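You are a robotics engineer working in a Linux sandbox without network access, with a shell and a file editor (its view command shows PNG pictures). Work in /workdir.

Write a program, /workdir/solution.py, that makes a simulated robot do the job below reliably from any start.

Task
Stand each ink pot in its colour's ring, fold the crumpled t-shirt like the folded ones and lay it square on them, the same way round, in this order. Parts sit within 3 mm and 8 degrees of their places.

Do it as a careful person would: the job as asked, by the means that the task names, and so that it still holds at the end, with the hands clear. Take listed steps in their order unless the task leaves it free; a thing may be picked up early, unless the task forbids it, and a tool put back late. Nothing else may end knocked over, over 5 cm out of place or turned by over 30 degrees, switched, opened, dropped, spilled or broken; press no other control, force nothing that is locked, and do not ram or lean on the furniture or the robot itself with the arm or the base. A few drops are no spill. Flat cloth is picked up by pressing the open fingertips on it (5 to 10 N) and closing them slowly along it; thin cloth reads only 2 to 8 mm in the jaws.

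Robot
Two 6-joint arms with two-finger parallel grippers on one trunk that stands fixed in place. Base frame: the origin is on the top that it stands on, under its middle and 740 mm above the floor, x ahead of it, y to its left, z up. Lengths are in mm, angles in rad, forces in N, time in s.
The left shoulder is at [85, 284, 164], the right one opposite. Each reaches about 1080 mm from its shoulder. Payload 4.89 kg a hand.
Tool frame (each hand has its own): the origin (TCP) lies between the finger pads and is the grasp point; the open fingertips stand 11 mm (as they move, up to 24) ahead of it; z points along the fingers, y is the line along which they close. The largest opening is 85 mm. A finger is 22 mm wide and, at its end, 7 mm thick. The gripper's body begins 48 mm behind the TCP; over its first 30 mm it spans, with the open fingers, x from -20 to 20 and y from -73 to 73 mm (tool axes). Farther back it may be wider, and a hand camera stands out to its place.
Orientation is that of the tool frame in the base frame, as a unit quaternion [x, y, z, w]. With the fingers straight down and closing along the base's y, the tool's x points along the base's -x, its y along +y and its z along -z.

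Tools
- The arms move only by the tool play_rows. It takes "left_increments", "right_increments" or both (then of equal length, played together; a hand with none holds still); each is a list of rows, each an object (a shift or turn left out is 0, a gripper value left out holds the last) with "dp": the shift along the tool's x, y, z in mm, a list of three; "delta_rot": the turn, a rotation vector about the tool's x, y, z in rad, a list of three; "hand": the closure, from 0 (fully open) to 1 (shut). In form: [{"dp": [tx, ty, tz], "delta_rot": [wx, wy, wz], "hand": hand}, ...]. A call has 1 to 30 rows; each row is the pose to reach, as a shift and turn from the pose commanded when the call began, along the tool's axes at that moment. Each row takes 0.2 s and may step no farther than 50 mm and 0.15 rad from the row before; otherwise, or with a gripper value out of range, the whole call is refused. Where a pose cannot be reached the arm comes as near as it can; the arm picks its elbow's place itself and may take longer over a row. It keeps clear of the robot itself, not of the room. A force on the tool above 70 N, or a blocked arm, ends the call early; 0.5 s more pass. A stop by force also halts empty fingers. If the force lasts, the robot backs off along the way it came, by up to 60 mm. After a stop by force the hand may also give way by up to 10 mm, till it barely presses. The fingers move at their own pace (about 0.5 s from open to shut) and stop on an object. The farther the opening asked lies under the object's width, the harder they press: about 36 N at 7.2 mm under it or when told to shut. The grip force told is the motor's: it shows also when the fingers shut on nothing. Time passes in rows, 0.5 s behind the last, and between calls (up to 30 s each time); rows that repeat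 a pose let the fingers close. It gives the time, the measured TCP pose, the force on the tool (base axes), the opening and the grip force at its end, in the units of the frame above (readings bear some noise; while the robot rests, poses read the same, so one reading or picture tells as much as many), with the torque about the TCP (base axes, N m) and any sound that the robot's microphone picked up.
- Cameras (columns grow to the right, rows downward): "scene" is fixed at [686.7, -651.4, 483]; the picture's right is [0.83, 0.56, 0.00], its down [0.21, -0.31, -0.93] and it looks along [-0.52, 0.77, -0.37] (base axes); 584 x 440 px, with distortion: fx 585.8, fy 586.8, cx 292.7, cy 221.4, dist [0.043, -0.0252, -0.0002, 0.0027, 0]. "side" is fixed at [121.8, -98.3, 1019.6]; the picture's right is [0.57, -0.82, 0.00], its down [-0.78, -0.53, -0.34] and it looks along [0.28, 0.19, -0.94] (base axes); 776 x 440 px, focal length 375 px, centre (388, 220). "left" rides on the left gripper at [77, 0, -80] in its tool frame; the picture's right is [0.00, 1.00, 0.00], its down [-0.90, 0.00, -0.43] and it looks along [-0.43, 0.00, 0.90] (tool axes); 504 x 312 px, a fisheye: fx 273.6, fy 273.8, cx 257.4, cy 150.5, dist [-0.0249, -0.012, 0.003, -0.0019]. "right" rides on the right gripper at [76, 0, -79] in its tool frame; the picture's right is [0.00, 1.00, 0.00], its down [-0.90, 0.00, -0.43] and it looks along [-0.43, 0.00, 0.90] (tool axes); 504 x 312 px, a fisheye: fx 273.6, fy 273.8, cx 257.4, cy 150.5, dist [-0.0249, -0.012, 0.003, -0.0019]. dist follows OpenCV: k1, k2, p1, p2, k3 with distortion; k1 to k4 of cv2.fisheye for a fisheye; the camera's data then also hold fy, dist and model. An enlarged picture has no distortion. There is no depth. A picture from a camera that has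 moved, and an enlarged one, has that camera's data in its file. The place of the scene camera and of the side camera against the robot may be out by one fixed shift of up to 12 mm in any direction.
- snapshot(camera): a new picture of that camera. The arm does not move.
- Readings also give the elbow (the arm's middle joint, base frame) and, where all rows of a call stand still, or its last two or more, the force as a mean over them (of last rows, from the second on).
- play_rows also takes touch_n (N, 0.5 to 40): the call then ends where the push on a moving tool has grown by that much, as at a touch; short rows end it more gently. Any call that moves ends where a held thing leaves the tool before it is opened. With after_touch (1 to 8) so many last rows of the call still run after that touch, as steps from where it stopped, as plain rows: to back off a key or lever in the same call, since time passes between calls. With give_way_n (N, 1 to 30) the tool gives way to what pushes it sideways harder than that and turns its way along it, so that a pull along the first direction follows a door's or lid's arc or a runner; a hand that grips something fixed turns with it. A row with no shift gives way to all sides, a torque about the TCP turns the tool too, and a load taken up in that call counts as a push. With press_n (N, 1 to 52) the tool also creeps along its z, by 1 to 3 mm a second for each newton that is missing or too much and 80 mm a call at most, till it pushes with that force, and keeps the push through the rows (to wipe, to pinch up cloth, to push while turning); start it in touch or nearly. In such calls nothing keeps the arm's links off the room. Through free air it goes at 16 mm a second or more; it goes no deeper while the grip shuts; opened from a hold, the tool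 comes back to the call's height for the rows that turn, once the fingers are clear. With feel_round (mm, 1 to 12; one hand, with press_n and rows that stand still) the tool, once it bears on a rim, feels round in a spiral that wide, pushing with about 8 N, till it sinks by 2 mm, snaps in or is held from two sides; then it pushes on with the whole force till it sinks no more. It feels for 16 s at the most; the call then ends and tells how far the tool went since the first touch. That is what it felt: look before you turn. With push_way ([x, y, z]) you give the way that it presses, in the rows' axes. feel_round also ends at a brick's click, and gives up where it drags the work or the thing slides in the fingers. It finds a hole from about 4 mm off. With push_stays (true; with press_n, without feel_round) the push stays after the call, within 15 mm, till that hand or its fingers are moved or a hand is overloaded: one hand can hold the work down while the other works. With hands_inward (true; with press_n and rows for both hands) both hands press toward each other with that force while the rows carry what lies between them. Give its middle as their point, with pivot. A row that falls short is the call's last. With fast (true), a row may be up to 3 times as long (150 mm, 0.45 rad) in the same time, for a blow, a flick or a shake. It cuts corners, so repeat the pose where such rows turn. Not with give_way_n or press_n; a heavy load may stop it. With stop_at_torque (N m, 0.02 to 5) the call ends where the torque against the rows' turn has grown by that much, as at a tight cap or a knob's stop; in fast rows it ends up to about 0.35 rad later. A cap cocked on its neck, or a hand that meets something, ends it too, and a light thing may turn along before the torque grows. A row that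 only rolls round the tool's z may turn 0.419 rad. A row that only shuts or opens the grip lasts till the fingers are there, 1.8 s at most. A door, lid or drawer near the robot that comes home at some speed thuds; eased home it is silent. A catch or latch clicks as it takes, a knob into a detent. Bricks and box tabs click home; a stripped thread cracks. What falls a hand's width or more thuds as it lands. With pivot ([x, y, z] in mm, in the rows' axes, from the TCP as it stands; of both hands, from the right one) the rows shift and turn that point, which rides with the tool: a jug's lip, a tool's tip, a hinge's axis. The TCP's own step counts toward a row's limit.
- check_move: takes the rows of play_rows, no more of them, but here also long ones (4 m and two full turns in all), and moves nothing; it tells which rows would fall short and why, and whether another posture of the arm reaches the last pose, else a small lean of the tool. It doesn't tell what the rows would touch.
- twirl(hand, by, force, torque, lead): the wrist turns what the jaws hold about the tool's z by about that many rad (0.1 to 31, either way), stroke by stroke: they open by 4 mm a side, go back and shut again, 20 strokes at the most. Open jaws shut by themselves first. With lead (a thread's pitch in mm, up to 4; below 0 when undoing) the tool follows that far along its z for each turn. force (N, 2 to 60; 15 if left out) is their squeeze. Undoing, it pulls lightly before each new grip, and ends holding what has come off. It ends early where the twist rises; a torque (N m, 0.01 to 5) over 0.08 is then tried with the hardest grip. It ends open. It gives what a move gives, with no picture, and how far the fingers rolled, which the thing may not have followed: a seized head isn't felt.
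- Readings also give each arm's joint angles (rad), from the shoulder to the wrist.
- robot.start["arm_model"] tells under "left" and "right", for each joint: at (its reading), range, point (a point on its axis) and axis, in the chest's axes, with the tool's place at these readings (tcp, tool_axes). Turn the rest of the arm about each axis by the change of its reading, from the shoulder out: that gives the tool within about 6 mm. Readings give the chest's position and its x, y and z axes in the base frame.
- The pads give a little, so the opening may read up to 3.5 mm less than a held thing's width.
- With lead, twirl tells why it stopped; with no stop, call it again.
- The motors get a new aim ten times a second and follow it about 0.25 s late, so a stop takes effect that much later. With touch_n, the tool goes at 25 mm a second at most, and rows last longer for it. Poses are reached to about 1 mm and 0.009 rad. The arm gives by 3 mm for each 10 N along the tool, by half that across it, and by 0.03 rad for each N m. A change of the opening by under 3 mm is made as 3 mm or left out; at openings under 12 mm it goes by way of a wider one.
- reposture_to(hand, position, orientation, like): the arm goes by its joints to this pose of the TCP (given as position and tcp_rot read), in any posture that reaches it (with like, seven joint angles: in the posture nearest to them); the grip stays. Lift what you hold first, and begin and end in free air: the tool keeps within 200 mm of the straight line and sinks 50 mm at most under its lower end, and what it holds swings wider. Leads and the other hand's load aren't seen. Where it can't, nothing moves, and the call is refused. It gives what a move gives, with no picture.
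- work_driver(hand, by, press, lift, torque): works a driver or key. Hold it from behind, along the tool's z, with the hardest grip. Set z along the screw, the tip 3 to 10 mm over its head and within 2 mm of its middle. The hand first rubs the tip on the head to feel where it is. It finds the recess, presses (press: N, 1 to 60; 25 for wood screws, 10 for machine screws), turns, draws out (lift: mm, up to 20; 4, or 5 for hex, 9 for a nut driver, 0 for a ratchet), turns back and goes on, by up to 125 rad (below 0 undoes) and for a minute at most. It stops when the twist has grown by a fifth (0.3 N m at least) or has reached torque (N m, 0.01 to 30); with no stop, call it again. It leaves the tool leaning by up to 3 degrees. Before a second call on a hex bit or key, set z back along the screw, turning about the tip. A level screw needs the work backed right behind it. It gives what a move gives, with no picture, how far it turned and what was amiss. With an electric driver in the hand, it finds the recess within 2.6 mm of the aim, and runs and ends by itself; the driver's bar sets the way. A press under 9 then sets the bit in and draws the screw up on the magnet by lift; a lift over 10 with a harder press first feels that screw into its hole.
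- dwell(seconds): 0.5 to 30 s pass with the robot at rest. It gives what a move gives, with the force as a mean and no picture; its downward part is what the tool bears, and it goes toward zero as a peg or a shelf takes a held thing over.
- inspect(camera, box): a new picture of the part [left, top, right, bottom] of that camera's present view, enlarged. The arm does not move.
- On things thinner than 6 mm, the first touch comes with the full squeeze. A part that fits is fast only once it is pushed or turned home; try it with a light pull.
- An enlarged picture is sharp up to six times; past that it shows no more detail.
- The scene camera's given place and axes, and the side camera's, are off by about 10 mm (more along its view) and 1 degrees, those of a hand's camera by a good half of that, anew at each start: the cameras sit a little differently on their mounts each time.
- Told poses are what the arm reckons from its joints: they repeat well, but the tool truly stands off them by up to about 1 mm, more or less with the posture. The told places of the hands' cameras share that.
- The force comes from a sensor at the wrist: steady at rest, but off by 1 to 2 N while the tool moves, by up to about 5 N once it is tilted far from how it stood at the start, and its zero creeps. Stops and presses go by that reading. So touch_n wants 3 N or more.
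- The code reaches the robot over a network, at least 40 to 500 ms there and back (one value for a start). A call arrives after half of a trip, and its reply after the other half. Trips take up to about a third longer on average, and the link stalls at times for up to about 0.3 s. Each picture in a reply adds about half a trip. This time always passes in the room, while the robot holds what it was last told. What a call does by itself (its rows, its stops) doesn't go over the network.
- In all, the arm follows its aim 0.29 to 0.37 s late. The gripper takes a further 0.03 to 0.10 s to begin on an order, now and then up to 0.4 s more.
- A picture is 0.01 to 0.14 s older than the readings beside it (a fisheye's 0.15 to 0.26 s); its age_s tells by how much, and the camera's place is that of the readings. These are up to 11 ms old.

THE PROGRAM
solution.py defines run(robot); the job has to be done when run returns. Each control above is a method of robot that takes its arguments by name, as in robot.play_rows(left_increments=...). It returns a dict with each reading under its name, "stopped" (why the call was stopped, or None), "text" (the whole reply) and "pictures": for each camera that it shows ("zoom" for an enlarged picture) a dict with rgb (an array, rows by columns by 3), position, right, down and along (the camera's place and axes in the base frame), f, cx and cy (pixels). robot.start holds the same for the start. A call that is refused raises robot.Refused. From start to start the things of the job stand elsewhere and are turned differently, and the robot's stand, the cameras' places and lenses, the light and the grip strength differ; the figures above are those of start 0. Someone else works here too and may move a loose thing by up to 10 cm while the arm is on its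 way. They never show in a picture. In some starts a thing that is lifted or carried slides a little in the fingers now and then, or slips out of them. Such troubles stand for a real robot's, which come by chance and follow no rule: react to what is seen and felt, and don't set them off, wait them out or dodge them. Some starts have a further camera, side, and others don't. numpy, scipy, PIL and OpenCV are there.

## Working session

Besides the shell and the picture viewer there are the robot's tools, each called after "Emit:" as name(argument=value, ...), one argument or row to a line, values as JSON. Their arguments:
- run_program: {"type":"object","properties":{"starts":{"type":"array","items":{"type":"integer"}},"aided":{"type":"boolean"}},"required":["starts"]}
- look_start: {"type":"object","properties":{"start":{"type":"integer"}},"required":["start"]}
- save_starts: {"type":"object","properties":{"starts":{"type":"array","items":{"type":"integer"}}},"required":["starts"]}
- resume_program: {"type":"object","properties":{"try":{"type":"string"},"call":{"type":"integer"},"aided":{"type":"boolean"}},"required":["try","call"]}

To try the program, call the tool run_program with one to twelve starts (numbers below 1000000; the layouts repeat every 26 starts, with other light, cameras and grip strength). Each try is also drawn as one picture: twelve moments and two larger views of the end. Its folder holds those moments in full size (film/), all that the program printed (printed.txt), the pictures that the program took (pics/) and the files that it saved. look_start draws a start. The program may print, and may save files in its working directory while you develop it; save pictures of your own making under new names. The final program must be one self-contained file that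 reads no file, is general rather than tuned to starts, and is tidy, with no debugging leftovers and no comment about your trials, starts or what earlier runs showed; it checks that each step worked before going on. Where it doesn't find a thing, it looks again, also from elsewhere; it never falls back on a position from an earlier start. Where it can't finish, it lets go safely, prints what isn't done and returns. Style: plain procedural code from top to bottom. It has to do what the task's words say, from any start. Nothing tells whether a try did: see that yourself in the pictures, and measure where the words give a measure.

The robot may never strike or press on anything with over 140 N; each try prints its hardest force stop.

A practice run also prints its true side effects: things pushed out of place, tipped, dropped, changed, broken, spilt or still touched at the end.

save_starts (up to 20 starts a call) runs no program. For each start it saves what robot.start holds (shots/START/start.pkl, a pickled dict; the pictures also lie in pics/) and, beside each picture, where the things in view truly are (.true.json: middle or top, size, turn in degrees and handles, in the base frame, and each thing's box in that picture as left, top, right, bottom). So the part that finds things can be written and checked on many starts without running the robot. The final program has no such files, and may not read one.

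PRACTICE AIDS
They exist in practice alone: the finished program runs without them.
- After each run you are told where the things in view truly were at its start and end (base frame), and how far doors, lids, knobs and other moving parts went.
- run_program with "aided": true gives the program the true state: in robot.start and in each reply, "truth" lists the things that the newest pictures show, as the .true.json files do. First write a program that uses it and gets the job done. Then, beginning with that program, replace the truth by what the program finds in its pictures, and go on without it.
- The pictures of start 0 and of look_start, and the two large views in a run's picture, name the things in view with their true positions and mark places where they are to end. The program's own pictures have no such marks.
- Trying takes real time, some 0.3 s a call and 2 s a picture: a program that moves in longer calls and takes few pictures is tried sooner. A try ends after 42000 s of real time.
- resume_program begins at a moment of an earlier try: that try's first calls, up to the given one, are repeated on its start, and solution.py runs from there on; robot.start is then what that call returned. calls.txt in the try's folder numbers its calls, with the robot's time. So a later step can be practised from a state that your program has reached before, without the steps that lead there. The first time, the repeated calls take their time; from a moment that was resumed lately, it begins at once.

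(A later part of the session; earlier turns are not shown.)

```bash
cd /workdir; cat src/00_head.py src/10_motion.py src/20_arm.py src/25_plan.py
```

```text
"""Stand each ink pot in its colour's ring, then fold the t-shirt and lay it on the pile.

Everything is found with the hands' cameras. The heap is lifted by its sleeves and swung down, laid flat on its face by its hem,
folded in from both sides and in half, and turned over onto the pile. Lengths are in mm, headings and tilts in degrees."""
import cv2
import numpy as np
from scipy import ndimage, optimize, spatial
from scipy.spatial.transform import Rotation


# ---------------------------------------------------------------- poses and motion

HANDS = ('left', 'right')
UP = np.array([0., 0., 1.])
OPENING = 85.                        # mm between the pads when fully open
TIP = 24.                            # shut fingertips stand this far ahead of the TCP
STATE = {}                           # the robot, its last readings, and what has been found out about the room


class GiveUp(Exception):
    """The job cannot go on."""


def unit(v):
    v = np.asarray(v, float)
    return v / max(np.linalg.norm(v), 1e-9)


def distance(a, b):
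    """Distance as seen from above."""
    return float(np.hypot(a[0] - b[0], a[1] - b[1]))


def heading(v):
    return np.degrees(np.arctan2(v[1], v[0]))


def direction(degrees):
    return np.stack([np.cos(np.radians(degrees)), np.sin(np.radians(degrees))], -1)


def wrap(degrees):
    return (degrees + 180) % 360 - 180


def at(xy, z):
    return np.array([xy[0], xy[1], z], float)


def frame(origin, angle):
    """A flat frame: u runs along the heading `angle`, v to its left."""
    return np.r_[np.asarray(origin, float)[:2], angle]


def place(F, u, v, z=0.):
    u, v, z = np.broadcast_arrays(u, v, z)
    c, s = direction(F[2])
    return np.stack([F[0] + c * u - s * v, F[1] + s * u + c * v, z], -1).astype(float)


def local(F, points):
    c, s = direction(F[2])
    return (np.asarray(points, float)[..., :2] - F[:2]) @ np.array([[c, -s], [s, c]])


def spin(axis, degrees):
    return Rotation.from_rotvec(np.radians(degrees) * unit(axis)).as_matrix()


def down(yaw, pitch=0., roll=0.):
    """Fingers down, the camera on the side opposite to `yaw`; pitch swings the fingers toward `yaw`, roll to its left."""
    return spin(UP, yaw) @ spin([0, 1, 0], -pitch) @ spin([1, 0, 0], roll) @ np.diag([-1., 1., -1.])


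def angle_between(R1, R2):
    return float(np.arccos(np.clip((np.trace(R1.T @ R2) - 1) / 2, -1, 1)))


def between(a, b, t):
    turn = Rotation.from_matrix(a[1].T @ b[1]).as_rotvec()
    return a[0] + t * (b[0] - a[0]), a[1] @ Rotation.from_rotvec(t * turn).as_matrix()


def raised(pose_, height):
    return pose_[0] + height * UP, pose_[1]


def pose(hand):
    reading = STATE['reading']
    return np.array(reading[hand + '_position'], float), Rotation.from_quat(reading[hand + '_tcp_rot']).as_matrix()


def width(hand):
    return STATE['reading'][hand + '_width']


def play(paths, openings=None, **options):
    """Play rows (hand -> poses), with the jaws going to `openings` (hand -> mm, or a list with one entry a row).
    Returns why the hands did not get to the last row, or None."""
    count, scale = len(next(iter(paths.values()))), 3 if options.get('fast') else 1
    for first in range(0, count, 29):
        parts = {hand: path[first:first + 29] for hand, path in paths.items()}
        # An arm that lags may have farther to go to the first row than a row allows.
        lags = any(np.linalg.norm(part[0][0] - pose(hand)[0]) > 49.5 * scale or angle_between(part[0][1], pose(hand)[1]) > 0.149 * scale
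                   for hand, part in parts.items())
        arguments = {}
        for hand, part in parts.items():
            p0, R0 = pose(hand)
            gaps = (openings or {}).get(hand)
            rows = []
            for (p, R), gap in [(between((p0, R0), part[0], 0.5), None)] * lags + list(zip(part, gaps[first:] if isinstance(gaps, list) else [gaps] * count)):
                rows.append({'dp': (R0.T @ (p - p0)).tolist(), 'delta_rot': Rotation.from_matrix(R0.T @ R).as_rotvec().tolist()})
                if gap is not None:
                    rows[-1]['hand'] = float(np.clip(1 - gap / OPENING, 0, 1))
            arguments[hand + '_increments'] = rows
        STATE['reading'] = STATE['robot'].play_rows(**arguments, **options)
        log_call(parts, 0, options)  # DEV
        if STATE['reading']['stopped']:
            return STATE['reading']['stopped']
        ends = [(pose(hand), part[-1]) for hand, part in parts.items()]
        if any(np.linalg.norm(a[0] - b[0]) > 16 or angle_between(a[1], b[1]) > 0.08 for a, b in ends):
            return 'the arm fell short'
    return None


def rows_through(routes, starts, step=48., turn=0.145):
    """Rows through waypoints (hand -> equally many poses), the hands in time with each other. step: mm a row, or one value a waypoint."""
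    paths, now = {hand: [] for hand in routes}, dict(starts)
    for k, length in enumerate(np.broadcast_to(step, len(next(iter(routes.values()))))):
        count = int(np.ceil(max(max(np.linalg.norm(route[k][0] - now[hand][0]) / length, angle_between(now[hand][1], route[k][1]) / turn, 1)
                                for hand, route in routes.items())))
        for hand, route in routes.items():
            paths[hand] += [between(now[hand], route[k], (i + 1) / count) for i in range(count)]
            now[hand] = route[k]
    return paths


def move(routes, step=48., openings=None, **options):
    starts = {hand: pose(hand) for hand in routes}
    return play(rows_through(routes, starts, step, 0.43 if options.get('fast') else 0.145), openings, **options)


def jaws(hands, opening):
    return move({hand: [pose(hand)] for hand in hands}, openings={hand: opening for hand in hands})


# ---------------------------------------------------------------- the arms' shape, and room for it

FOOT = {'left': np.array([60., 420., 164.]), 'right': np.array([60., -420., 164.])}     # where an arm's first two axes meet
UPPER_ARM, FOREARM, WRIST_SIDE, WRIST, TOOL = 425., 392., 133.5, 100., 242.
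# Balls (x, y, z, radius) that cover each link in its own axes, with the margin that the robot keeps from itself.
LINKS = [np.array(balls, float) for balls in (
    [(0, 0, -105, 82), (0, 0, 5, 77)],
    [(80, 0, 0, 75), (143, 0, 0, 84), *[(138, y, 0, 56) for y in range(95, 356, 65)], (166, 425, 0, 75), (70, 425, 0, 66)],
    [*[(7, y, 0, 52) for y in range(10, 336, 65)], (2, 392, 0, 60), (64, 392, 0, 42), (126, 392, 0, 52)],
    [(-48, 0, 0, 44), (0, -28, 0, 50), (0, 34, 0, 47)],
    [(0, 0, -160, 42), (0, 0, -110, 34), (0, 48, -59, 24), (0, -48, -59, 24), (83, 0, -102, 23), (-50, 0, -94, 28), (0, 0, -8, 30), (0, 0, 11, 26)])]
SHOULDER_BALLS, WRIST_BALLS, FINGER_BALLS = 2, 20, 29                                   # where these begin among an arm's balls
TRUNK_BALLS = np.array([(6, 0, 25, 52), (-5, 0, 75, 38), (10, 0, 118, 24), (-70, 0, 118, 32),
                        *[(24 - 0.215 * z, 0, z, 19) for z in range(150, 900, 40)]], float)
SILL_DEPTH, SILL_HEIGHT = 72., 222.  # the window sill that sticks out of the wall behind the arms


def arm_balls(hand, p, R):
    """Balls (x, y, z, radius) that cover the arm with its tool at each of these poses, and the room left in its joints (mm)."""
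    p, R = np.reshape(p, (-1, 3)), np.reshape(R, (-1, 3, 3))
    base = FOOT[hand] + 0 * p
    side = -1. if hand == 'left' else 1.
    wrist = p - TOOL * R[:, :, 2]
    x, y, _ = (wrist - base).T
    radius = np.hypot(x, y)
    swing = np.arctan2(y, x) - side * np.arcsin(WRIST_SIDE / np.maximum(radius, WRIST_SIDE + 1))
    out = np.c_[np.cos(swing), np.sin(swing), 0 * swing]
    across = side * np.cross(UP, out)
    link = side * np.cross(R[:, :, 2], across)
    bend = np.linalg.norm(link, axis=1)
    link /= np.maximum(bend, 1e-6)[:, None]
    forearm_end = wrist - WRIST_SIDE * across - WRIST * link
    h, v = ((forearm_end - base) * out).sum(1), (forearm_end - base)[:, 2]
    span = np.hypot(h, v)
    lift = np.arctan2(v, h) + np.arccos(np.clip((UPPER_ARM ** 2 + span ** 2 - FOREARM ** 2) / (2 * UPPER_ARM * span), -1, 1))
    upper = UPPER_ARM * (np.cos(lift)[:, None] * out + np.sin(lift)[:, None] * UP)
    roll = np.arctan2((R[:, :, 1] * link).sum(1), -(R[:, :, 0] * link).sum(1))
    room = np.min([3 * (UPPER_ARM + FOREARM - 2 - span), span - 150, radius - WRIST_SIDE - 40,
                   300 * (2.95 - abs(roll)), 300 * (bend - 0.3)], axis=0)
    elbow = base + upper
    frames = [(base, np.eye(3)), (base, np.dstack([across, upper / UPPER_ARM])), (elbow, np.dstack([across, (forearm_end - elbow) / FOREARM])),
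              (wrist, np.dstack([link, R[:, :, 2]])), (p, R)]
    centres = [origin[:, None] + balls[:, :axes.shape[-1]] @ np.swapaxes(axes, -1, -2) for (origin, axes), balls in zip(frames, LINKS)]
    return np.dstack([np.hstack(centres), np.tile(np.vstack(LINKS)[:, 3], (len(p), 1))]), room


def gap_between(a, b):
    """Least gap between two sets of balls, over any leading axes."""
    a, b = a.astype(np.float32), b.astype(np.float32)
    square = (a[..., :3] ** 2).sum(-1)[..., :, None] + (b[..., :3] ** 2).sum(-1)[..., None, :] - 2 * a[..., :3] @ np.swapaxes(b[..., :3], -1, -2)
    return (np.sqrt(np.maximum(square, 0)) - a[..., :, None, 3] - b[..., None, :, 3]).min((-1, -2))


def outside(points, F, half):
    """How far points lie outside the rectangle with these half sides, as seen from above."""
    return np.linalg.norm(np.maximum(abs(local(F, points)) - half, 0), axis=-1)


def arm_room(hand, p, R):
    """The arm's balls at each pose, and its least room there: in its joints, to the table, walls, trunk, itself and what stands about."""
    balls, room = arm_balls(hand, p, R)
    moving, links = balls[:, SHOULDER_BALLS:], balls[:, SHOULDER_BALLS:FINGER_BALLS]
    rooms = [room, (links[..., 2] - links[..., 3]).min(1) + 12, gap_between(balls[:, WRIST_BALLS:], balls[:, :9]), gap_between(moving, TRUNK_BALLS)]
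    for normal, limit in STATE['walls']:
        gap = limit - moving[..., :2] @ normal
        if normal[0] < -0.3:
            gap = np.minimum(gap - 25, np.hypot(np.maximum(gap - SILL_DEPTH, 0), np.maximum(abs(moving[..., 2] - SILL_HEIGHT) - 25, 0)))
        rooms.append((gap - moving[..., 3]).min(1) + 6)
    rooms += [(np.hypot(outside(links, F, half), np.maximum(links[..., 2] - top, 0)) - links[..., 3]).min(1) + 12 for F, half, top in STATE['blocks']]
    return balls, np.min(rooms, axis=0)


def room_along(paths):
    """Least room while the hands play these rows together; a hand without rows stands still."""
    arms = {hand: arm_room(hand, *zip(*paths.get(hand, [pose(hand)]))) for hand in HANDS}
    return float(min(gap_between(arms['left'][0], arms['right'][0]).min(), *(arms[hand][1].min() for hand in paths)))


def other_hand(hand):
    return 'right' if hand == 'left' else 'left'


def far_hand(spot):
    return max(HANDS, key=lambda hand: distance(spot, FOOT[hand]))


def far_reach(spot):
    """How far a place is from the foot of the arm that has farther to go."""
    return distance(spot, FOOT[far_hand(spot)])


def outward(hand, p):
    """Heading from the arm's foot to p."""
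    return heading(np.asarray(p)[:2] - FOOT[hand][:2])


# ---------------------------------------------------------------- paths that leave room

ROOM = 32.                           # mm of clearance that counts as ample
TIGHT = 2.                           # and the least that will do


def tilt_to(z):
    """The shortest turn from fingers-down to fingers along z."""
    return spin(np.cross(-UP, z), np.degrees(np.arccos(np.clip(-z[2], -1, 1))))


def swing_of(hand, wrist):
    """Heading of the arm's plane, and the wrist's bearing and distance from the arm's foot."""
    bearing, radius = outward(hand, wrist), max(distance(wrist, FOOT[hand]), WRIST_SIDE + 1)
    return bearing + (1 if hand == 'left' else -1) * np.degrees(np.arcsin(WRIST_SIDE / radius)), bearing, radius


def arc(hand, a, b, bulge):
    """Closely spaced poses from a to b that go round the arm's foot, `bulge` mm wider halfway, and never wind the wrist through its stop."""
    ends = []
    for p, R in (a, b):
        swing, bearing, radius = swing_of(hand, p - TOOL * R[:, 2])
        ends.append(np.r_[bearing, radius, p[2], wrap(heading(-(tilt_to(R[:, 2]).T @ R)[:, 0]) - swing), R[:, 2]])
    poses = []
    for t in np.linspace(0, 1, 17)[1:-1]:
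        bearing, radius, z, twist, *along = ends[0] + t * (ends[1] - ends[0])
        wrist, along = at(FOOT[hand][:2] + (radius + bulge * np.sin(np.pi * t)) * direction(bearing), 0), unit(along)
        poses.append((at(wrist + TOOL * along, z), tilt_to(along) @ down(swing_of(hand, wrist)[0] + twist)))
    return poses + [b]


def spaced(poses, count=None):
    """Rows along a chain of poses, as few as the row limits allow or `count` of them."""
    cost = [max(np.linalg.norm(b[0] - a[0]) / 47, angle_between(a[1], b[1]) / 0.14, 1e-6) for a, b in zip(poses, poses[1:])]
    marks = np.r_[0, np.cumsum(cost)]
    rows = []
    for mark in np.linspace(0, marks[-1], (count or int(np.ceil(marks[-1]))) + 1)[1:]:
        k = min(np.searchsorted(marks, mark, 'right'), len(cost)) - 1
        rows.append(between(poses[k], poses[k + 1], (mark - marks[k]) / cost[k]))
    return rows


def chain_to(hand, start, goal, floor, bulge):
    """Poses from start to goal: straight up to `floor`, across, and straight down."""
    up, over = [(at(p, max(p[2], floor)), R) for p, R in (start, goal)]
    return [start, up] + arc(hand, up, over, bulge) + [goal]


def rest_pose(hand):
    """Out of the way, on the arm's own side."""
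    rests = [(at(FOOT[hand][:2] + 480 * direction(bearing), 260), down(bearing)) for bearing in np.arange(40, -40, -10) * (1 if hand == 'left' else -1)]
    return rests[np.argmax(np.minimum(arm_room(hand, *zip(*rests))[1], 2 * ROOM))]


def room_alone(hand, p, R):
    """The arm's least room at each pose while the other arm rests."""
    balls, room = arm_room(hand, p, R)
    return np.minimum(room, gap_between(balls, arm_balls(other_hand(hand), *rest_pose(other_hand(hand)))[0]))


def orders_of_travel(goals, floor):
    """Ways to reach the goals, the plainest first. Each is a list of stages: the goals of that stage, and the height to keep."""
    for height in (floor, floor + 120):
        yield [(goals, height)]
        for first in HANDS if len(goals) == 2 else ():
            yield [({hand: goals[hand]}, height) for hand in (first, other_hand(first))]
    for height in (floor, floor + 150):
        for first in HANDS:
            second = other_hand(first)
            yield [({hand: goal}, height) for hand, goal in ((first, rest_pose(first)), (second, goals.get(second)), (first, goals.get(first))) if goal]
        yield [({hand: rest_pose(hand) for hand in HANDS}, height), (goals, height)]


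def parted(poses, gap):
    """Poses of both hands, each moved by `gap` away from the other."""
    away = at(unit(unit((poses['left'][0] - poses['right'][0])[:2]) + [0, 1]), 0)
    return {hand: (poses[hand][0] + side * gap * away, poses[hand][1]) for hand, side in zip(HANDS, (1, -1))}


def ways_of_travel(goals, floor):
    """The orders of travel, then the same with wider arcs, and with the hands parting first or closing in at last."""
    for bulge in (0, 80, -60):
        yield from ((bulge, stages) for stages in orders_of_travel(goals, floor))
    for before, after in ((0, 60), (60, 0), (60, 60), (0, 120), (120, 0)) if len(goals) == 2 else ():
        first = [(parted({hand: pose(hand) for hand in HANDS}, before), floor)] * bool(before)
        yield from ((0, first + stages + [(goals, 0)] * bool(after)) for stages in orders_of_travel(parted(goals, after), floor))


def plan_travel(goals, floor, wanted, slowness=1):
    best = -1e9, None
    for bulge, stages in ways_of_travel(goals, floor):
        where, paths = {hand: pose(hand) for hand in HANDS}, {hand: [] for hand in HANDS}
        for targets, height in stages:
            chains = {hand: chain_to(hand, where[hand], goal, height, bulge) for hand, goal in targets.items()}
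            count = slowness * max(len(spaced(chain)) for chain in chains.values())
            for hand in HANDS:
                paths[hand] += spaced(chains[hand], count) if hand in chains else [where[hand]] * count
            where.update(targets)
        paths = {hand: paths[hand] for hand in HANDS if any(hand in targets for targets, _ in stages)}
        room = room_along(paths)
        if room > best[0] + 3:
            best = room, paths
        if room >= min(wanted, room_along({hand: path[:1] + path[-1:] for hand, path in paths.items()}) - 3):
            break
    log('   travel room', best[0]); best[0] < 5 and why_room(best[1])  # DEV
    if best[0] < min(TIGHT, room_along({hand: [pose(hand)] for hand in goals})) - 5:
        raise GiveUp('the arms have no room to get where they have to')
    return best[1]


def travel(goals, floor=120., openings=None, slowness=1):
    """Bring the hands to their goals (hand -> pose) through free air. Returns None, or why they stopped, as when a held thing is lost."""
    for attempt in range(3):
        paths = plan_travel(goals, floor + 40 * attempt, ROOM * (1 + attempt), slowness)
        count = len(next(iter(paths.values())))
        late = {hand: [None] * min(2, count - 1) + [gap] * count for hand, gap in (openings or {}).items()}
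        why = play(paths, late)
        if why and ('blocked' in why or 'limit' in why):
            raise GiveUp('an arm has met something on its way')
        if why is None or STATE['reading']['stopped']:
            return why
        if attempt == 1:
            play(plan_travel({hand: rest_pose(hand) for hand in HANDS}, floor, ROOM))
    raise GiveUp('the arms cannot get where they have to')


def travel_alone(hand, goal, floor=120., opening=None):
    """One hand goes to its goal while the other makes way."""
    return travel({hand: goal, other_hand(hand): rest_pose(other_hand(hand))}, floor, None if opening is None else {hand: opening})


def tip_pose(tip, R):
    """The pose at which the lowest edge of the shut fingertips is as high as `tip`, and their middle is over it."""
    return np.asarray(tip, float) - TIP * R[..., 2] + UP * 11 * abs(R[..., 2, :1]), R


TILTS = np.array([(pitch, roll) for roll in (0, 15, -15, 30, -30, 45, -45) for pitch in (0, 10, -10, 20, -20, 32, -32, 45, -45, 58, -58)])
TILTED = np.array([down(0, *tilt) for tilt in TILTS])


def crowding(room):
    return np.maximum(ROOM - room, 0) ** 2 / 4


def curtains(tracks):
    """For each pair of waypoints, points (as balls) of the cloth that hangs between them."""
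    tops = np.linspace(*np.array(tracks)[..., :3], 5, axis=1)
    return np.hstack([np.dstack([tops * [1, 1, share], 0 * tops[..., 0]]) for share in (1, 0.8, 0.6, 0.4)])


def leanings(hand, track, cloth, turn, keep):
    """For each waypoint the likeliest tilts of this hand: their costs, numbers, positions, rotations and arm balls."""
    frames = []
    for n, (x, y, z, closing) in enumerate(track):
        # On the table both fingertips must touch, and near it an opening finger must not dig in.
        count = 9 if n == 0 else 55 if n == len(track) - 1 or z < 20 else len(TILTS)
        p, R = tip_pose([x, y, z], spin(UP, closing + turn) @ TILTED[:count])
        balls, room = arm_room(hand, p, R)
        if n in (0, len(track) - 1):
            room = np.minimum(room, arm_room(hand, p + 80 * UP, R)[1] + 10)       # the hand comes and goes from above
        cost = np.hypot(*TILTS[:count].T) ** 2 / (50 if n == 0 else 150 if n == len(track) - 1 else 600) + crowding(room)
        cost += 2 * abs(abs(turn) - 90) * (n == 0)
        if z > 150:
            cost += crowding(gap_between(balls[:, :6], cloth[n]) - 10) / 2            # the cloth must not brush the shoulder
        best = np.argsort(cost)[:keep]
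        if room.max() < TIGHT - 5:
            return None
        frames.append((cost[best], best, p[best], R[best], balls[best, SHOULDER_BALLS:]))
    return frames


def least_cost(frames):
    return sum(frame_[0].min() for frame_ in frames)


def unwrung(ways):
    """The leanings once for each way to pinch, with a cost for pitching away from it in the air, which fans out folded layers."""
    variants = []
    for first, *rest in ways:
        for k in range(len(first[0])):
            twists = [(p[:, 2] > 200) * abs(TILTS[numbers, 0] - TILTS[first[1][k], 0]) for _, numbers, p, _, _ in rest]
            variants.append([[part[k:k + 1] for part in first]] + [(f[0] + np.maximum(twist - 28, 0) ** 2 / 25, *f[1:]) for f, twist in zip(rest, twists)])
    return sorted(variants, key=least_cost)


def ways_to_follow(hand, track, cloth, keep):
    """The leanings for either way round of the hand; where both are cramped, also for pinches that are a little askew."""
    ways = []
    for turns in ((90, -90), (70, 110, -70, -110)):
        if min(map(least_cost, ways), default=1e9) > 70:
            ways += filter(None, (leanings(hand, track, cloth, turn, keep) for turn in turns))
    return sorted(ways, key=least_cost)[:3]


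def lean_together(first, second):
    """The smoothest run of tilts for both hands that keeps the arms apart: its cost, and each hand's poses."""
    totals = []
    for n, (a, b) in enumerate(zip(first, second)):
        total = a[0][:, None] + b[0][None] + crowding(gap_between(a[4][:, None], b[4][None]))
        if n:
            total = total + ((totals[-1][:, None] + change(first, n)[:, :, None]).min(0)[:, :, None] + change(second, n)).min(1)
        totals.append(total)
    picks = [np.unravel_index(totals[-1].argmin(), totals[-1].shape)]
    for n in range(len(totals) - 1, 0, -1):
        before = totals[n - 1] + change(first, n)[:, picks[0][0], None] + change(second, n)[None, :, picks[0][1]]
        picks.insert(0, np.unravel_index(before.argmin(), before.shape))
    return totals[-1].min(), [[(f[2][pick[k]], f[3][pick[k]]) for f, pick in zip(frames, picks)] for k, frames in enumerate((first, second))]


def change(frames, n):
    """Cost of going from each tilt at the waypoint before n to each tilt at n."""
    length = np.linalg.norm(frames[n][2].mean(0) - frames[n - 1][2].mean(0))
    return ((TILTS[frames[n - 1][1]][:, None] - TILTS[frames[n][1]][None]) ** 2).sum(2) / (30 + length)


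def crossed(spots):
    """Whether the arms would have to reach across each other, which they cannot do from apart."""
    return all(side * wrap(outward(hand, spots[hand]) - outward(hand, spots[other_hand(hand)])) < 0 for hand, side in zip(HANDS, (1, -1)))


def room_of(plan):
    return room_along(rows_through(plan, {hand: poses[0] for hand, poses in plan.items()}, 30))


def plan_grips(tracks, keep=24, limit=1e9, folded=False):
    """Which hand follows which of two tracks, and how it leans on the way. A track's waypoints are x, y, z of the fingertips and the
    heading along which the fingers close; the first is where they pinch. Returns a cost and hand -> poses, or None."""
    best = limit, None
    for hands in (HANDS, HANDS[::-1]):
        if any(crossed({hand: track[n] for hand, track in zip(hands, tracks)}) for n in (0, -1)):
            continue
        options = []
        for hand, track in zip(hands, tracks):
            options.append(ways_to_follow(hand, track, curtains(tracks), keep) if all(options) else [])
        options = [unwrung(ways) for ways in options] if folded else options
        for first in options[0]:
            for second in options[1]:
                if least_cost(first + second) < best[0]:
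                    cost, poses = lean_together(first, second)
                    plan = dict(zip(hands, poses))
                    cost += 2 * crowding(room_of(plan)) if cost < best[0] else 0
                    if cost < best[0]:
                        best = cost, plan
    return best
```

```bash
cd /workdir; cat src/30_see.py src/40_room.py
```

```text
# ---------------------------------------------------------------- pictures

MOUNT_PLAY = np.array([5, 5, 5, 0.6, 0.6, 0.6])       # how far a hand's camera may sit off its told place (mm) and axes (degrees)
TOP_TINT = np.array([-0.185, -0.115])                 # the table's green under white light, see tints()


def project(picture, points):
    """Pixels (column, row) at which these points show."""
    d = np.asarray(points, float) - picture['position']
    x, y, z = d @ picture['right'], d @ picture['down'], d @ picture['along']
    if picture.get('model') == 'fisheye':
        k, r = picture['dist'], np.hypot(x, y) + 1e-9
        t = np.minimum(np.arctan2(r, z), 1.35)
        scale = t * (1 + k[0] * t ** 2 + k[1] * t ** 4 + k[2] * t ** 6 + k[3] * t ** 8) / r
    else:
        scale = 1 / np.maximum(z, 1.)
    return np.stack([picture['cx'] + picture['f'] * x * scale, picture['cy'] + picture.get('fy', picture['f']) * y * scale], -1)


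def rays(picture, pixels):
    pixels = np.asarray(pixels, float)
    x = (pixels[..., 0] - picture['cx']) / picture['f']
    y = (pixels[..., 1] - picture['cy']) / picture.get('fy', picture['f'])
    z = np.ones_like(x)
    if picture.get('model') == 'fisheye':
        k, r = picture['dist'], np.hypot(x, y) + 1e-9
        t = r
        for _ in range(8):
            t = r / (1 + k[0] * t ** 2 + k[1] * t ** 4 + k[2] * t ** 6 + k[3] * t ** 8)
        x, y, z = x * np.sin(t) / r, y * np.sin(t) / r, np.cos(t)
    d = x[..., None] * picture['right'] + y[..., None] * picture['down'] + z[..., None] * picture['along']
    return d / np.linalg.norm(d, axis=-1, keepdims=True)


def on_plane(picture, pixels, z):
    d = rays(picture, pixels)
    return picture['position'] + d * (z - picture['position'][2]) / np.minimum(d[..., 2:], -1e-3)


def mounted(picture, mount):
    """The picture with its camera where it truly sits: `mount` is its shift (mm) and turn (degrees) in the tool's axes."""
    R, told = picture['tool'][1], picture['told']
    turn = R @ Rotation.from_rotvec(np.radians(mount[3:])).as_matrix() @ R.T
    return dict(picture, position=told[0] + R @ mount[:3], right=turn @ told[1], down=turn @ told[2], along=turn @ told[3])


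def take(hand, box=None):
    """A picture of that hand's camera (enlarged, with a box), with a mask of what the robot leaves clear in it."""
    robot = STATE['robot']
    reply = robot.snapshot(camera=hand) if box is None else robot.inspect(camera=hand, box=box)
    STATE['reading'] = {**STATE['reading'], **reply}
    picture = reply['pictures'][hand if box is None else 'zoom']
    told = [np.array(picture[key], float) for key in ('position', 'right', 'down', 'along')]
    picture = mounted(dict(picture, told=told, tool=pose(hand), hand=hand), STATE['mount'][hand])
    picture['clear'] = finger_mask(picture, width(hand)) & arm_mask(picture)
    note_picture(picture, reply)  # DEV
    return balanced(picture)


def box_about(hand, pixel, half):
    """A square about a pixel of that hand's camera, cut to the picture."""
    size = STATE['robot'].start['pictures'][hand]['rgb'].shape[1::-1]
    middle = np.clip(pixel, 0, size)
    return [int(edge) for edge in np.clip([*(middle - half), *(middle + half)], 0, size * 2)]


def balanced(picture):
    """The picture without its camera's colour cast, which is taken from the table in the camera's first picture. White stays white."""
    if picture['hand'] not in STATE['gains']:
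        rgb, seen = plan_view(picture, frame((300, picture['position'][1]), 0), np.arange(-150., 150, 4), np.arange(-300., 300, 4), 0.)
        tint = tints(rgb, 1.5)[0][seen]
        red, blue = np.exp(TOP_TINT - tint[tint[:, 0] <= np.percentile(tint[:, 0], 65)].mean(0))
        STATE['gains'][picture['hand']] = np.array([red, 1, blue])
    rgb = picture['rgb']
    return dict(picture, rgb=np.where(rgb.min(2, keepdims=True) > 246, rgb, np.minimum(rgb * STATE['gains'][picture['hand']] + 0.5, 255)).astype(np.uint8))


def arm_mask(picture):
    height, breadth = picture['rgb'].shape[:2]
    d = rays(picture, np.dstack(np.meshgrid(np.arange(1, breadth, 3), np.arange(1, height, 3))))
    balls = np.vstack([TRUNK_BALLS + [0, 0, 0, 15]] + [arm_balls(hand, *pose(hand))[0][0, :16 if hand == picture['hand'] else None] for hand in HANDS])
    toward = balls[:, :3] - picture['position']
    hidden = (d @ toward.T > np.sqrt(np.maximum((toward ** 2).sum(1) - (balls[:, 3] + 10) ** 2, 0))).any(2)
    return cv2.resize((~hidden).astype(np.uint8), (breadth, height), interpolation=cv2.INTER_NEAREST)


def finger_mask(picture, opening):
    p, R = picture['tool']
    half, tip = opening / 2, TIP - 13 * (opening / OPENING) ** 2
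    clear = np.ones(picture['rgb'].shape[:2], np.uint8)
    for side in (1, -1):
        corners = [(x, side * y, z) for x in (-14, 14) for y, z in ((half - 3, tip + 3), (half + 13, tip + 3), (half + 26, -28), (half - 3, -28))]
        links = [(x, side * y, z) for x in (-22, 22) for y, z in ((half + 30, tip - 38), (half - 5, tip - 42), (0, -55), (0, -85), (80, -85))]
        for part in (corners, links):
            pixels = np.clip(project(picture, p + np.array(part) @ R.T), -5000, 5000)
            cv2.fillConvexPoly(clear, cv2.convexHull(pixels.astype(np.int32)), 0)
    return clear


def viewpoint(hand, target, yaw, height, lead=0.):
    """A pose whose camera sees `target` from this far, from as straight above as the arm allows, and what it costs.
    The picture's lower edge is toward `yaw`; the target shows `lead` degrees above its middle."""
    slants = np.array([0, 10, -10, 20, -20, 30, 40, 50, 60])
    sights = np.array([at(np.sin(slant) * direction(outward(hand, target)), -np.cos(slant)) for slant in np.radians(slants)])
    R = np.array([tilt_to(sight) for sight in sights]) @ down(yaw, lead - 25.5)
    p = at(target, 0) - height * sights - R @ [77., 0., -80.]
    cost = abs(slants) + crowding(room_alone(hand, p, R) - 10)
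    return cost.min(), (p[cost.argmin()], R[cost.argmin()])


def plan_view(picture, F, us, vs, z):
    """The picture laid onto the level z (rows along u, columns along v), and where it holds anything."""
    pixels = project(picture, place(F, us[:, None], vs[None], z)).astype(np.float32)
    rgb = cv2.remap(picture['rgb'], pixels[..., 0], pixels[..., 1], cv2.INTER_LINEAR).astype(np.float32)
    return rgb, cv2.remap(picture['clear'], pixels[..., 0], pixels[..., 1], cv2.INTER_NEAREST) > 0


def tints(rgb, blur=1.):
    """Log ratios of red and of blue to green, and the log brightness."""
    logs = np.log(cv2.GaussianBlur(np.asarray(rgb, np.float32), (0, 0), blur) + 6)
    return np.dstack([logs[..., 0] - logs[..., 1], logs[..., 2] - logs[..., 1]]), logs.mean(2)


def commonest(tint):
    counts, a, b = np.histogram2d(tint[:, 0], tint[:, 1], 100, [[-1, 1], [-1, 1]])
    i, j = np.unravel_index(ndimage.gaussian_filter(counts, 1.5).argmax(), counts.shape)
    return np.array([a[i], b[j]]) + 0.01


def disc(radius):
    return cv2.getStructuringElement(cv2.MORPH_ELLIPSE, (2 * int(radius) + 1,) * 2)


def opened(mask, radius):
    return cv2.morphologyEx(mask.astype(np.uint8), cv2.MORPH_OPEN, disc(radius)) > 0


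def closed(mask, radius):
    return cv2.morphologyEx(mask.astype(np.uint8), cv2.MORPH_CLOSE, disc(radius)) > 0


def bare_mask(tint, seen):
    """Where the green top shows."""
    green = -tint.mean(2)
    likely = seen & (tint[..., 0] < 0.05) & (green > 0.06)
    usual = np.median(green[likely]) if likely.sum() > 0.15 * seen.sum() else -TOP_TINT.mean()
    return seen & (tint[..., 0] < 0.08) & (green > usual / 2) & (green < usual + 0.16)


def cloth_mask(rgb, seen, step):
    """Pale cloth on the green top; doubtful pixels go to the side that no sharp edge parts them from. step: mm a pixel."""
    tint, light = tints(rgb, max(1.5 / step, 0.6))
    green = seen & (tint[..., 0] < -0.12) & (light > 3)
    if not green.any():
        return green
    table, floor = commonest(tint[green]), np.median(light[green])
    pale = seen & (np.linalg.norm(tint - table, axis=2) > 0.14) & (np.abs(tint - [0.04, -0.07]).max(2) < 0.16) & (light > floor - 0.1)
    if not pale.any():
        return pale
    shaded = pale & (rgb.min(2) < 235)                                 # sun turns cloth white, which says nothing of its tint
    cloth = np.median(tint[shaded if shaded.sum() > 0.03 * pale.sum() else pale], 0)
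    along = (tint - table) @ (cloth - table) / np.sum((cloth - table) ** 2)
    apart = np.linalg.norm(tint - cloth, axis=2)
    marks = np.zeros(seen.shape, np.int32)
    marks[opened((along < 0.4) & (np.linalg.norm(tint - table, axis=2) < apart), 4 / step) | opened(apart > 0.25, 11 / step)
          | opened(light < floor - 0.7, 5 / step) | ~seen] = 1
    marks[opened(seen & ((along > 0.85) & (apart < 0.12) & (light > floor - 0.25) | (rgb.min(2) > 246)), 4 / step)] = 2
    flooded = cv2.watershed((255 * np.sqrt(cv2.GaussianBlur(rgb, (0, 0), max(1 / step, 0.5)) / 255)).astype(np.uint8), marks)
    mask = (flooded == 2) | ((flooded < 0) & (along > 0.6) & seen)
    return opened(ndimage.binary_fill_holes(closed(mask, 3 / step)), 4 / step)


def colour_steps(picture, middle, z, reach):
    """A function that tells how much the colour changes across points of the level z, from `apart` before them to as far behind."""
    offsets = np.arange(-reach, reach, 0.5)
    rgb, seen = plan_view(picture, frame(middle, 0), offsets, offsets, z)
    image = np.sqrt(cv2.GaussianBlur(rgb, (0, 0), 1.2))

    def steps(points, normals, apart):
        cells = [(2 * (points + side * apart * normals - middle[:2] + reach)).astype(np.float32) for side in (1, -1)]
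        a, b = [cv2.remap(image, c[..., 1], c[..., 0], cv2.INTER_LINEAR) for c in cells]
        return np.linalg.norm(a - b, axis=-1) * np.minimum(*[cv2.remap(seen.astype(np.uint8), c[..., 1], c[..., 0], cv2.INTER_NEAREST) for c in cells])

    return steps


def nearest_edges(steps, points, normals):
    """How far along its normal the edge near each point lies, and how clear it is (0 to 1)."""
    out = np.arange(-3, 3.01, 0.25)
    profile = steps(points + out[:, None, None] * normals, normals, 1.)
    peak = np.maximum(profile - 0.7 * profile.max(0), 0) + 1e-9
    return out @ peak / peak.sum(0), np.clip(profile.max(0) - 0.4, 0, 1)


def fit_round(picture, guess, circles, reach):
    """Where an upright round thing stands, from the colour steps along its outline. circles: (radius, z) of its top rim and,
    for a cylinder, of its foot. Looks within `reach` of the guess. Returns the place and the share of the outline that agrees."""
    top, eye = circles[0][1], picture['position']
    steps, normals = colour_steps(picture, guess, top, 60. + reach), direction(np.arange(0, 360, 6))

    def outline(middle):
        rims = np.array([eye[:2] + (middle + radius * normals - eye[:2]) * (eye[2] - top) / (eye[2] - z) for radius, z in circles])
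        return rims[(rims * normals).sum(2).argmax(0), np.arange(len(normals))]

    shifts = place(BASE, *np.meshgrid(*[np.arange(-reach, reach + 0.1, 1.)] * 2))[..., :2].reshape(-1, 2)
    middle = guess[:2] + shifts[np.minimum(steps(outline(guess[:2]) + shifts[:, None], normals, 2.3), 4.).mean(1).argmax()]
    for _ in range(3):
        edge, weight = nearest_edges(steps, outline(middle), normals)
        fit = optimize.least_squares(lambda q: np.r_[weight * (normals @ q[:2] + q[2] - edge), 0.3 * q], np.zeros(3), loss='cauchy', f_scale=0.4).x
        middle = middle + fit[:2]
    log('   round', middle, 'grow', fit[2] * 10, 'share', 100 * np.mean((abs(edge - fit[2]) < 1) & (weight > 0.3)))  # DEV
    return middle, np.mean((abs(edge - fit[2]) < 1) & (weight > 0.3)) * (1 - max(abs(fit[2]) - 1.5, 0) / 4)


# ---------------------------------------------------------------- the table and what is on it

BASE = frame((0, 0), 0)
CELL = 4.
MAP_X, MAP_Y = np.arange(-400, 1400, CELL), np.arange(-1000, 1200, CELL)
MAP = place(BASE, MAP_X[:, None], MAP_Y[None])[..., :2]
RACK_HALF = np.array([140., 32.])


def overview(pictures):
    """A map from several pictures: where the bare top shows, what was seen at all, and its tints."""
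    bare, colours, nearest = np.zeros(MAP.shape[:2], bool), np.zeros(MAP.shape), np.full(MAP.shape[:2], 1000.)
    for picture in pictures:
        rgb, seen = plan_view(picture, BASE, MAP_X, MAP_Y, 5.)
        tint, _ = tints(rgb, 0.8)
        away = np.linalg.norm(MAP - picture['position'][:2], axis=2)
        better = ndimage.binary_erosion(seen, iterations=3) & (away < nearest)
        bare[better], colours[better], nearest[better] = bare_mask(tint, seen)[better], tint[better], away[better]
    return bare, nearest < 1000, colours


def find_edges(bare, seen, warmth):
    """The top's straight edges as (outward normal, distance from the origin), and those of them at which a wall rises."""
    labels, _ = ndimage.label(opened(bare, 3))
    top = np.isin(labels, 1 + np.nonzero(np.bincount(labels.ravel())[1:] * CELL ** 2 > 250 ** 2)[0])
    if not top.any():
        return [], []
    outer = MAP[top & ~ndimage.binary_erosion(top)]
    rim = MAP[top & ndimage.binary_dilation(seen & ~top) & ndimage.binary_erosion(seen, iterations=5)]
    normals = direction(np.arange(0, 360, 0.5))
    limits = np.percentile(outer @ normals.T, 99, axis=0) - [[0], [12], [24], [36]]      # parts seen from afar may spill over an edge
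    support = np.array([(abs(rim @ normals.T - limit) < 10).sum(0) for limit in limits])
    limits, support = limits[support.argmax(0), np.arange(len(normals))], support.max(0).reshape(4, -1)
    best = support.sum(0).argmax()
    edges, walls = [], []
    for k in np.nonzero(support[:, best] * CELL > 200)[0] * support.shape[1] + best:
        along = rim @ normals[k]
        edges.append((normals[k], np.median(along[abs(along - limits[k]) < 14])))
        beyond = seen & (abs(MAP @ normals[k] - edges[-1][1] - 90) < 60)
        if not beyond.any() or np.median(warmth[beyond]) < np.median(warmth[top]) + 0.3:         # the floor is wood, the walls are grey
            walls.append(edges[-1])
    return edges, walls


def on_table(points):
    """How far these points are inside the top's edges."""
    points = np.asarray(points)[..., :2]
    return np.min([limit - points @ normal for normal, limit in STATE['edges']] + [np.full(points.shape[:-1], 1000.)], axis=0)


def find_rack(things, bare):
    """The frame of the long block that has bare top along both of its sides, or None, and whether that is beyond doubt."""
    offsets = place(BASE, *np.meshgrid(*[np.arange(-44, 45) * CELL] * 2, indexing='ij'))
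    best = 0.55, None
    for angle in range(0, 180, 4):
        q = local(frame((0, 0), angle), offsets)
        parts = [(things, (abs(q) < RACK_HALF - 6).all(2))] + [(bare, (abs(q - [0, side * 52]) < [RACK_HALF[0], 8]).all(2)) for side in (1, -1)]
        shares = np.array([cv2.filter2D(mask.astype(np.float32), -1, (part / part.sum()).astype(np.float32)) for mask, part in parts])
        score = shares[0] * np.minimum(shares[1:].min(0) + 0.2, 1)
        if score.max() > best[0]:
            best = score.max(), frame(MAP.reshape(-1, 2)[score.argmax()], angle)
    log('rack', best)  # DEV
    return best[1], best[0] > 0.75


def find_garments(things, seen, colours):
    """The large patches on the top, the squarest first: middle, and whether all of it was in view. Glare, unlike cloth, has no sharp outline."""
    labels, count = ndimage.label(opened(things, 6))
    steps = cv2.morphologyEx(colours[..., 0], cv2.MORPH_GRADIENT, disc(2))
    patches = []
    for k in range(1, count + 1):
        points = MAP[labels == k]
        if len(points) * CELL ** 2 > 110 ** 2:
            border = ndimage.binary_dilation(labels == k, iterations=3) & (labels != k)
            fill = len(points) * CELL ** 2 / np.prod(np.add(cv2.minAreaRect(points.astype(np.float32))[1], CELL))
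            if np.median(steps[ndimage.binary_dilation(labels == k) & border]) > 0.06:
                patches.append((-fill, *points.mean(0), seen[border].mean() > 0.9))
    log('patches', patches)  # DEV
    return [(np.array([x, y]), whole) for _, x, y, whole in sorted(patches)]


def read_overview(pictures):
    """Note the edges and walls; returns the rack's frame, whether that is sure, and the garments."""
    bare, seen, colours = overview(pictures)
    STATE['edges'], walls = find_edges(bare, seen, colours[..., 0] - colours[..., 1])
    STATE['walls'] = STATE['walls'][:1] + walls
    things = seen & ~bare & (on_table(MAP) > 12)
    rack, sure = find_rack(ndimage.binary_fill_holes(closed(things, 3)), bare)
    if rack is not None:
        things &= outside(MAP, rack, RACK_HALF) > 15
    return rack, sure, find_garments(things, seen, colours)


def survey():
    """Look the top over, from further places while something is missing. Returns the pictures, the rack, the heap and the pile."""
    tag('survey')  # DEV
    views = {hand: viewpoint(hand, target, 0, 590)[1] for hand, target in (('left', (370, 400)), ('right', (340, -180)))}
    travel(views)
    pictures = [take(hand) for hand in HANDS]
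    further, targets = [(800, 550), (650, 50), (250, 650), (350, -550)], []
    for attempt in range(9):
        rack, sure, garments = read_overview(pictures)
        doubtful = [rack] if rack is not None and not sure and all(distance(rack, target) > 80 for target in targets) else []
        log('edges', [(heading(n), d) for n, d in STATE['edges']], 'walls', [(heading(n), d) for n, d in STATE['walls']])  # DEV
        for in_part in (False, attempt > 3):
            middles = [middle for middle, whole in garments if whole or in_part]
            if rack is not None and not doubtful and len(middles) == 2:
                return pictures, rack, middles[1], middles[0]
        cut = doubtful or [middle for middle, whole in garments if not whole and attempt < 4]
        if not cut and not further:
            break
        target = cut[attempt % len(cut)] if cut else further.pop(0)
        targets.append(target)
        cost, view, hand = min(((*viewpoint(hand, target, outward(hand, target), 560, 8), hand) for hand in HANDS), key=lambda o: o[0])
        if cost < 100:
            travel_alone(hand, view)
            pictures.append(take(hand))
    raise GiveUp('the rack, the t-shirt or the pile was not found')
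```

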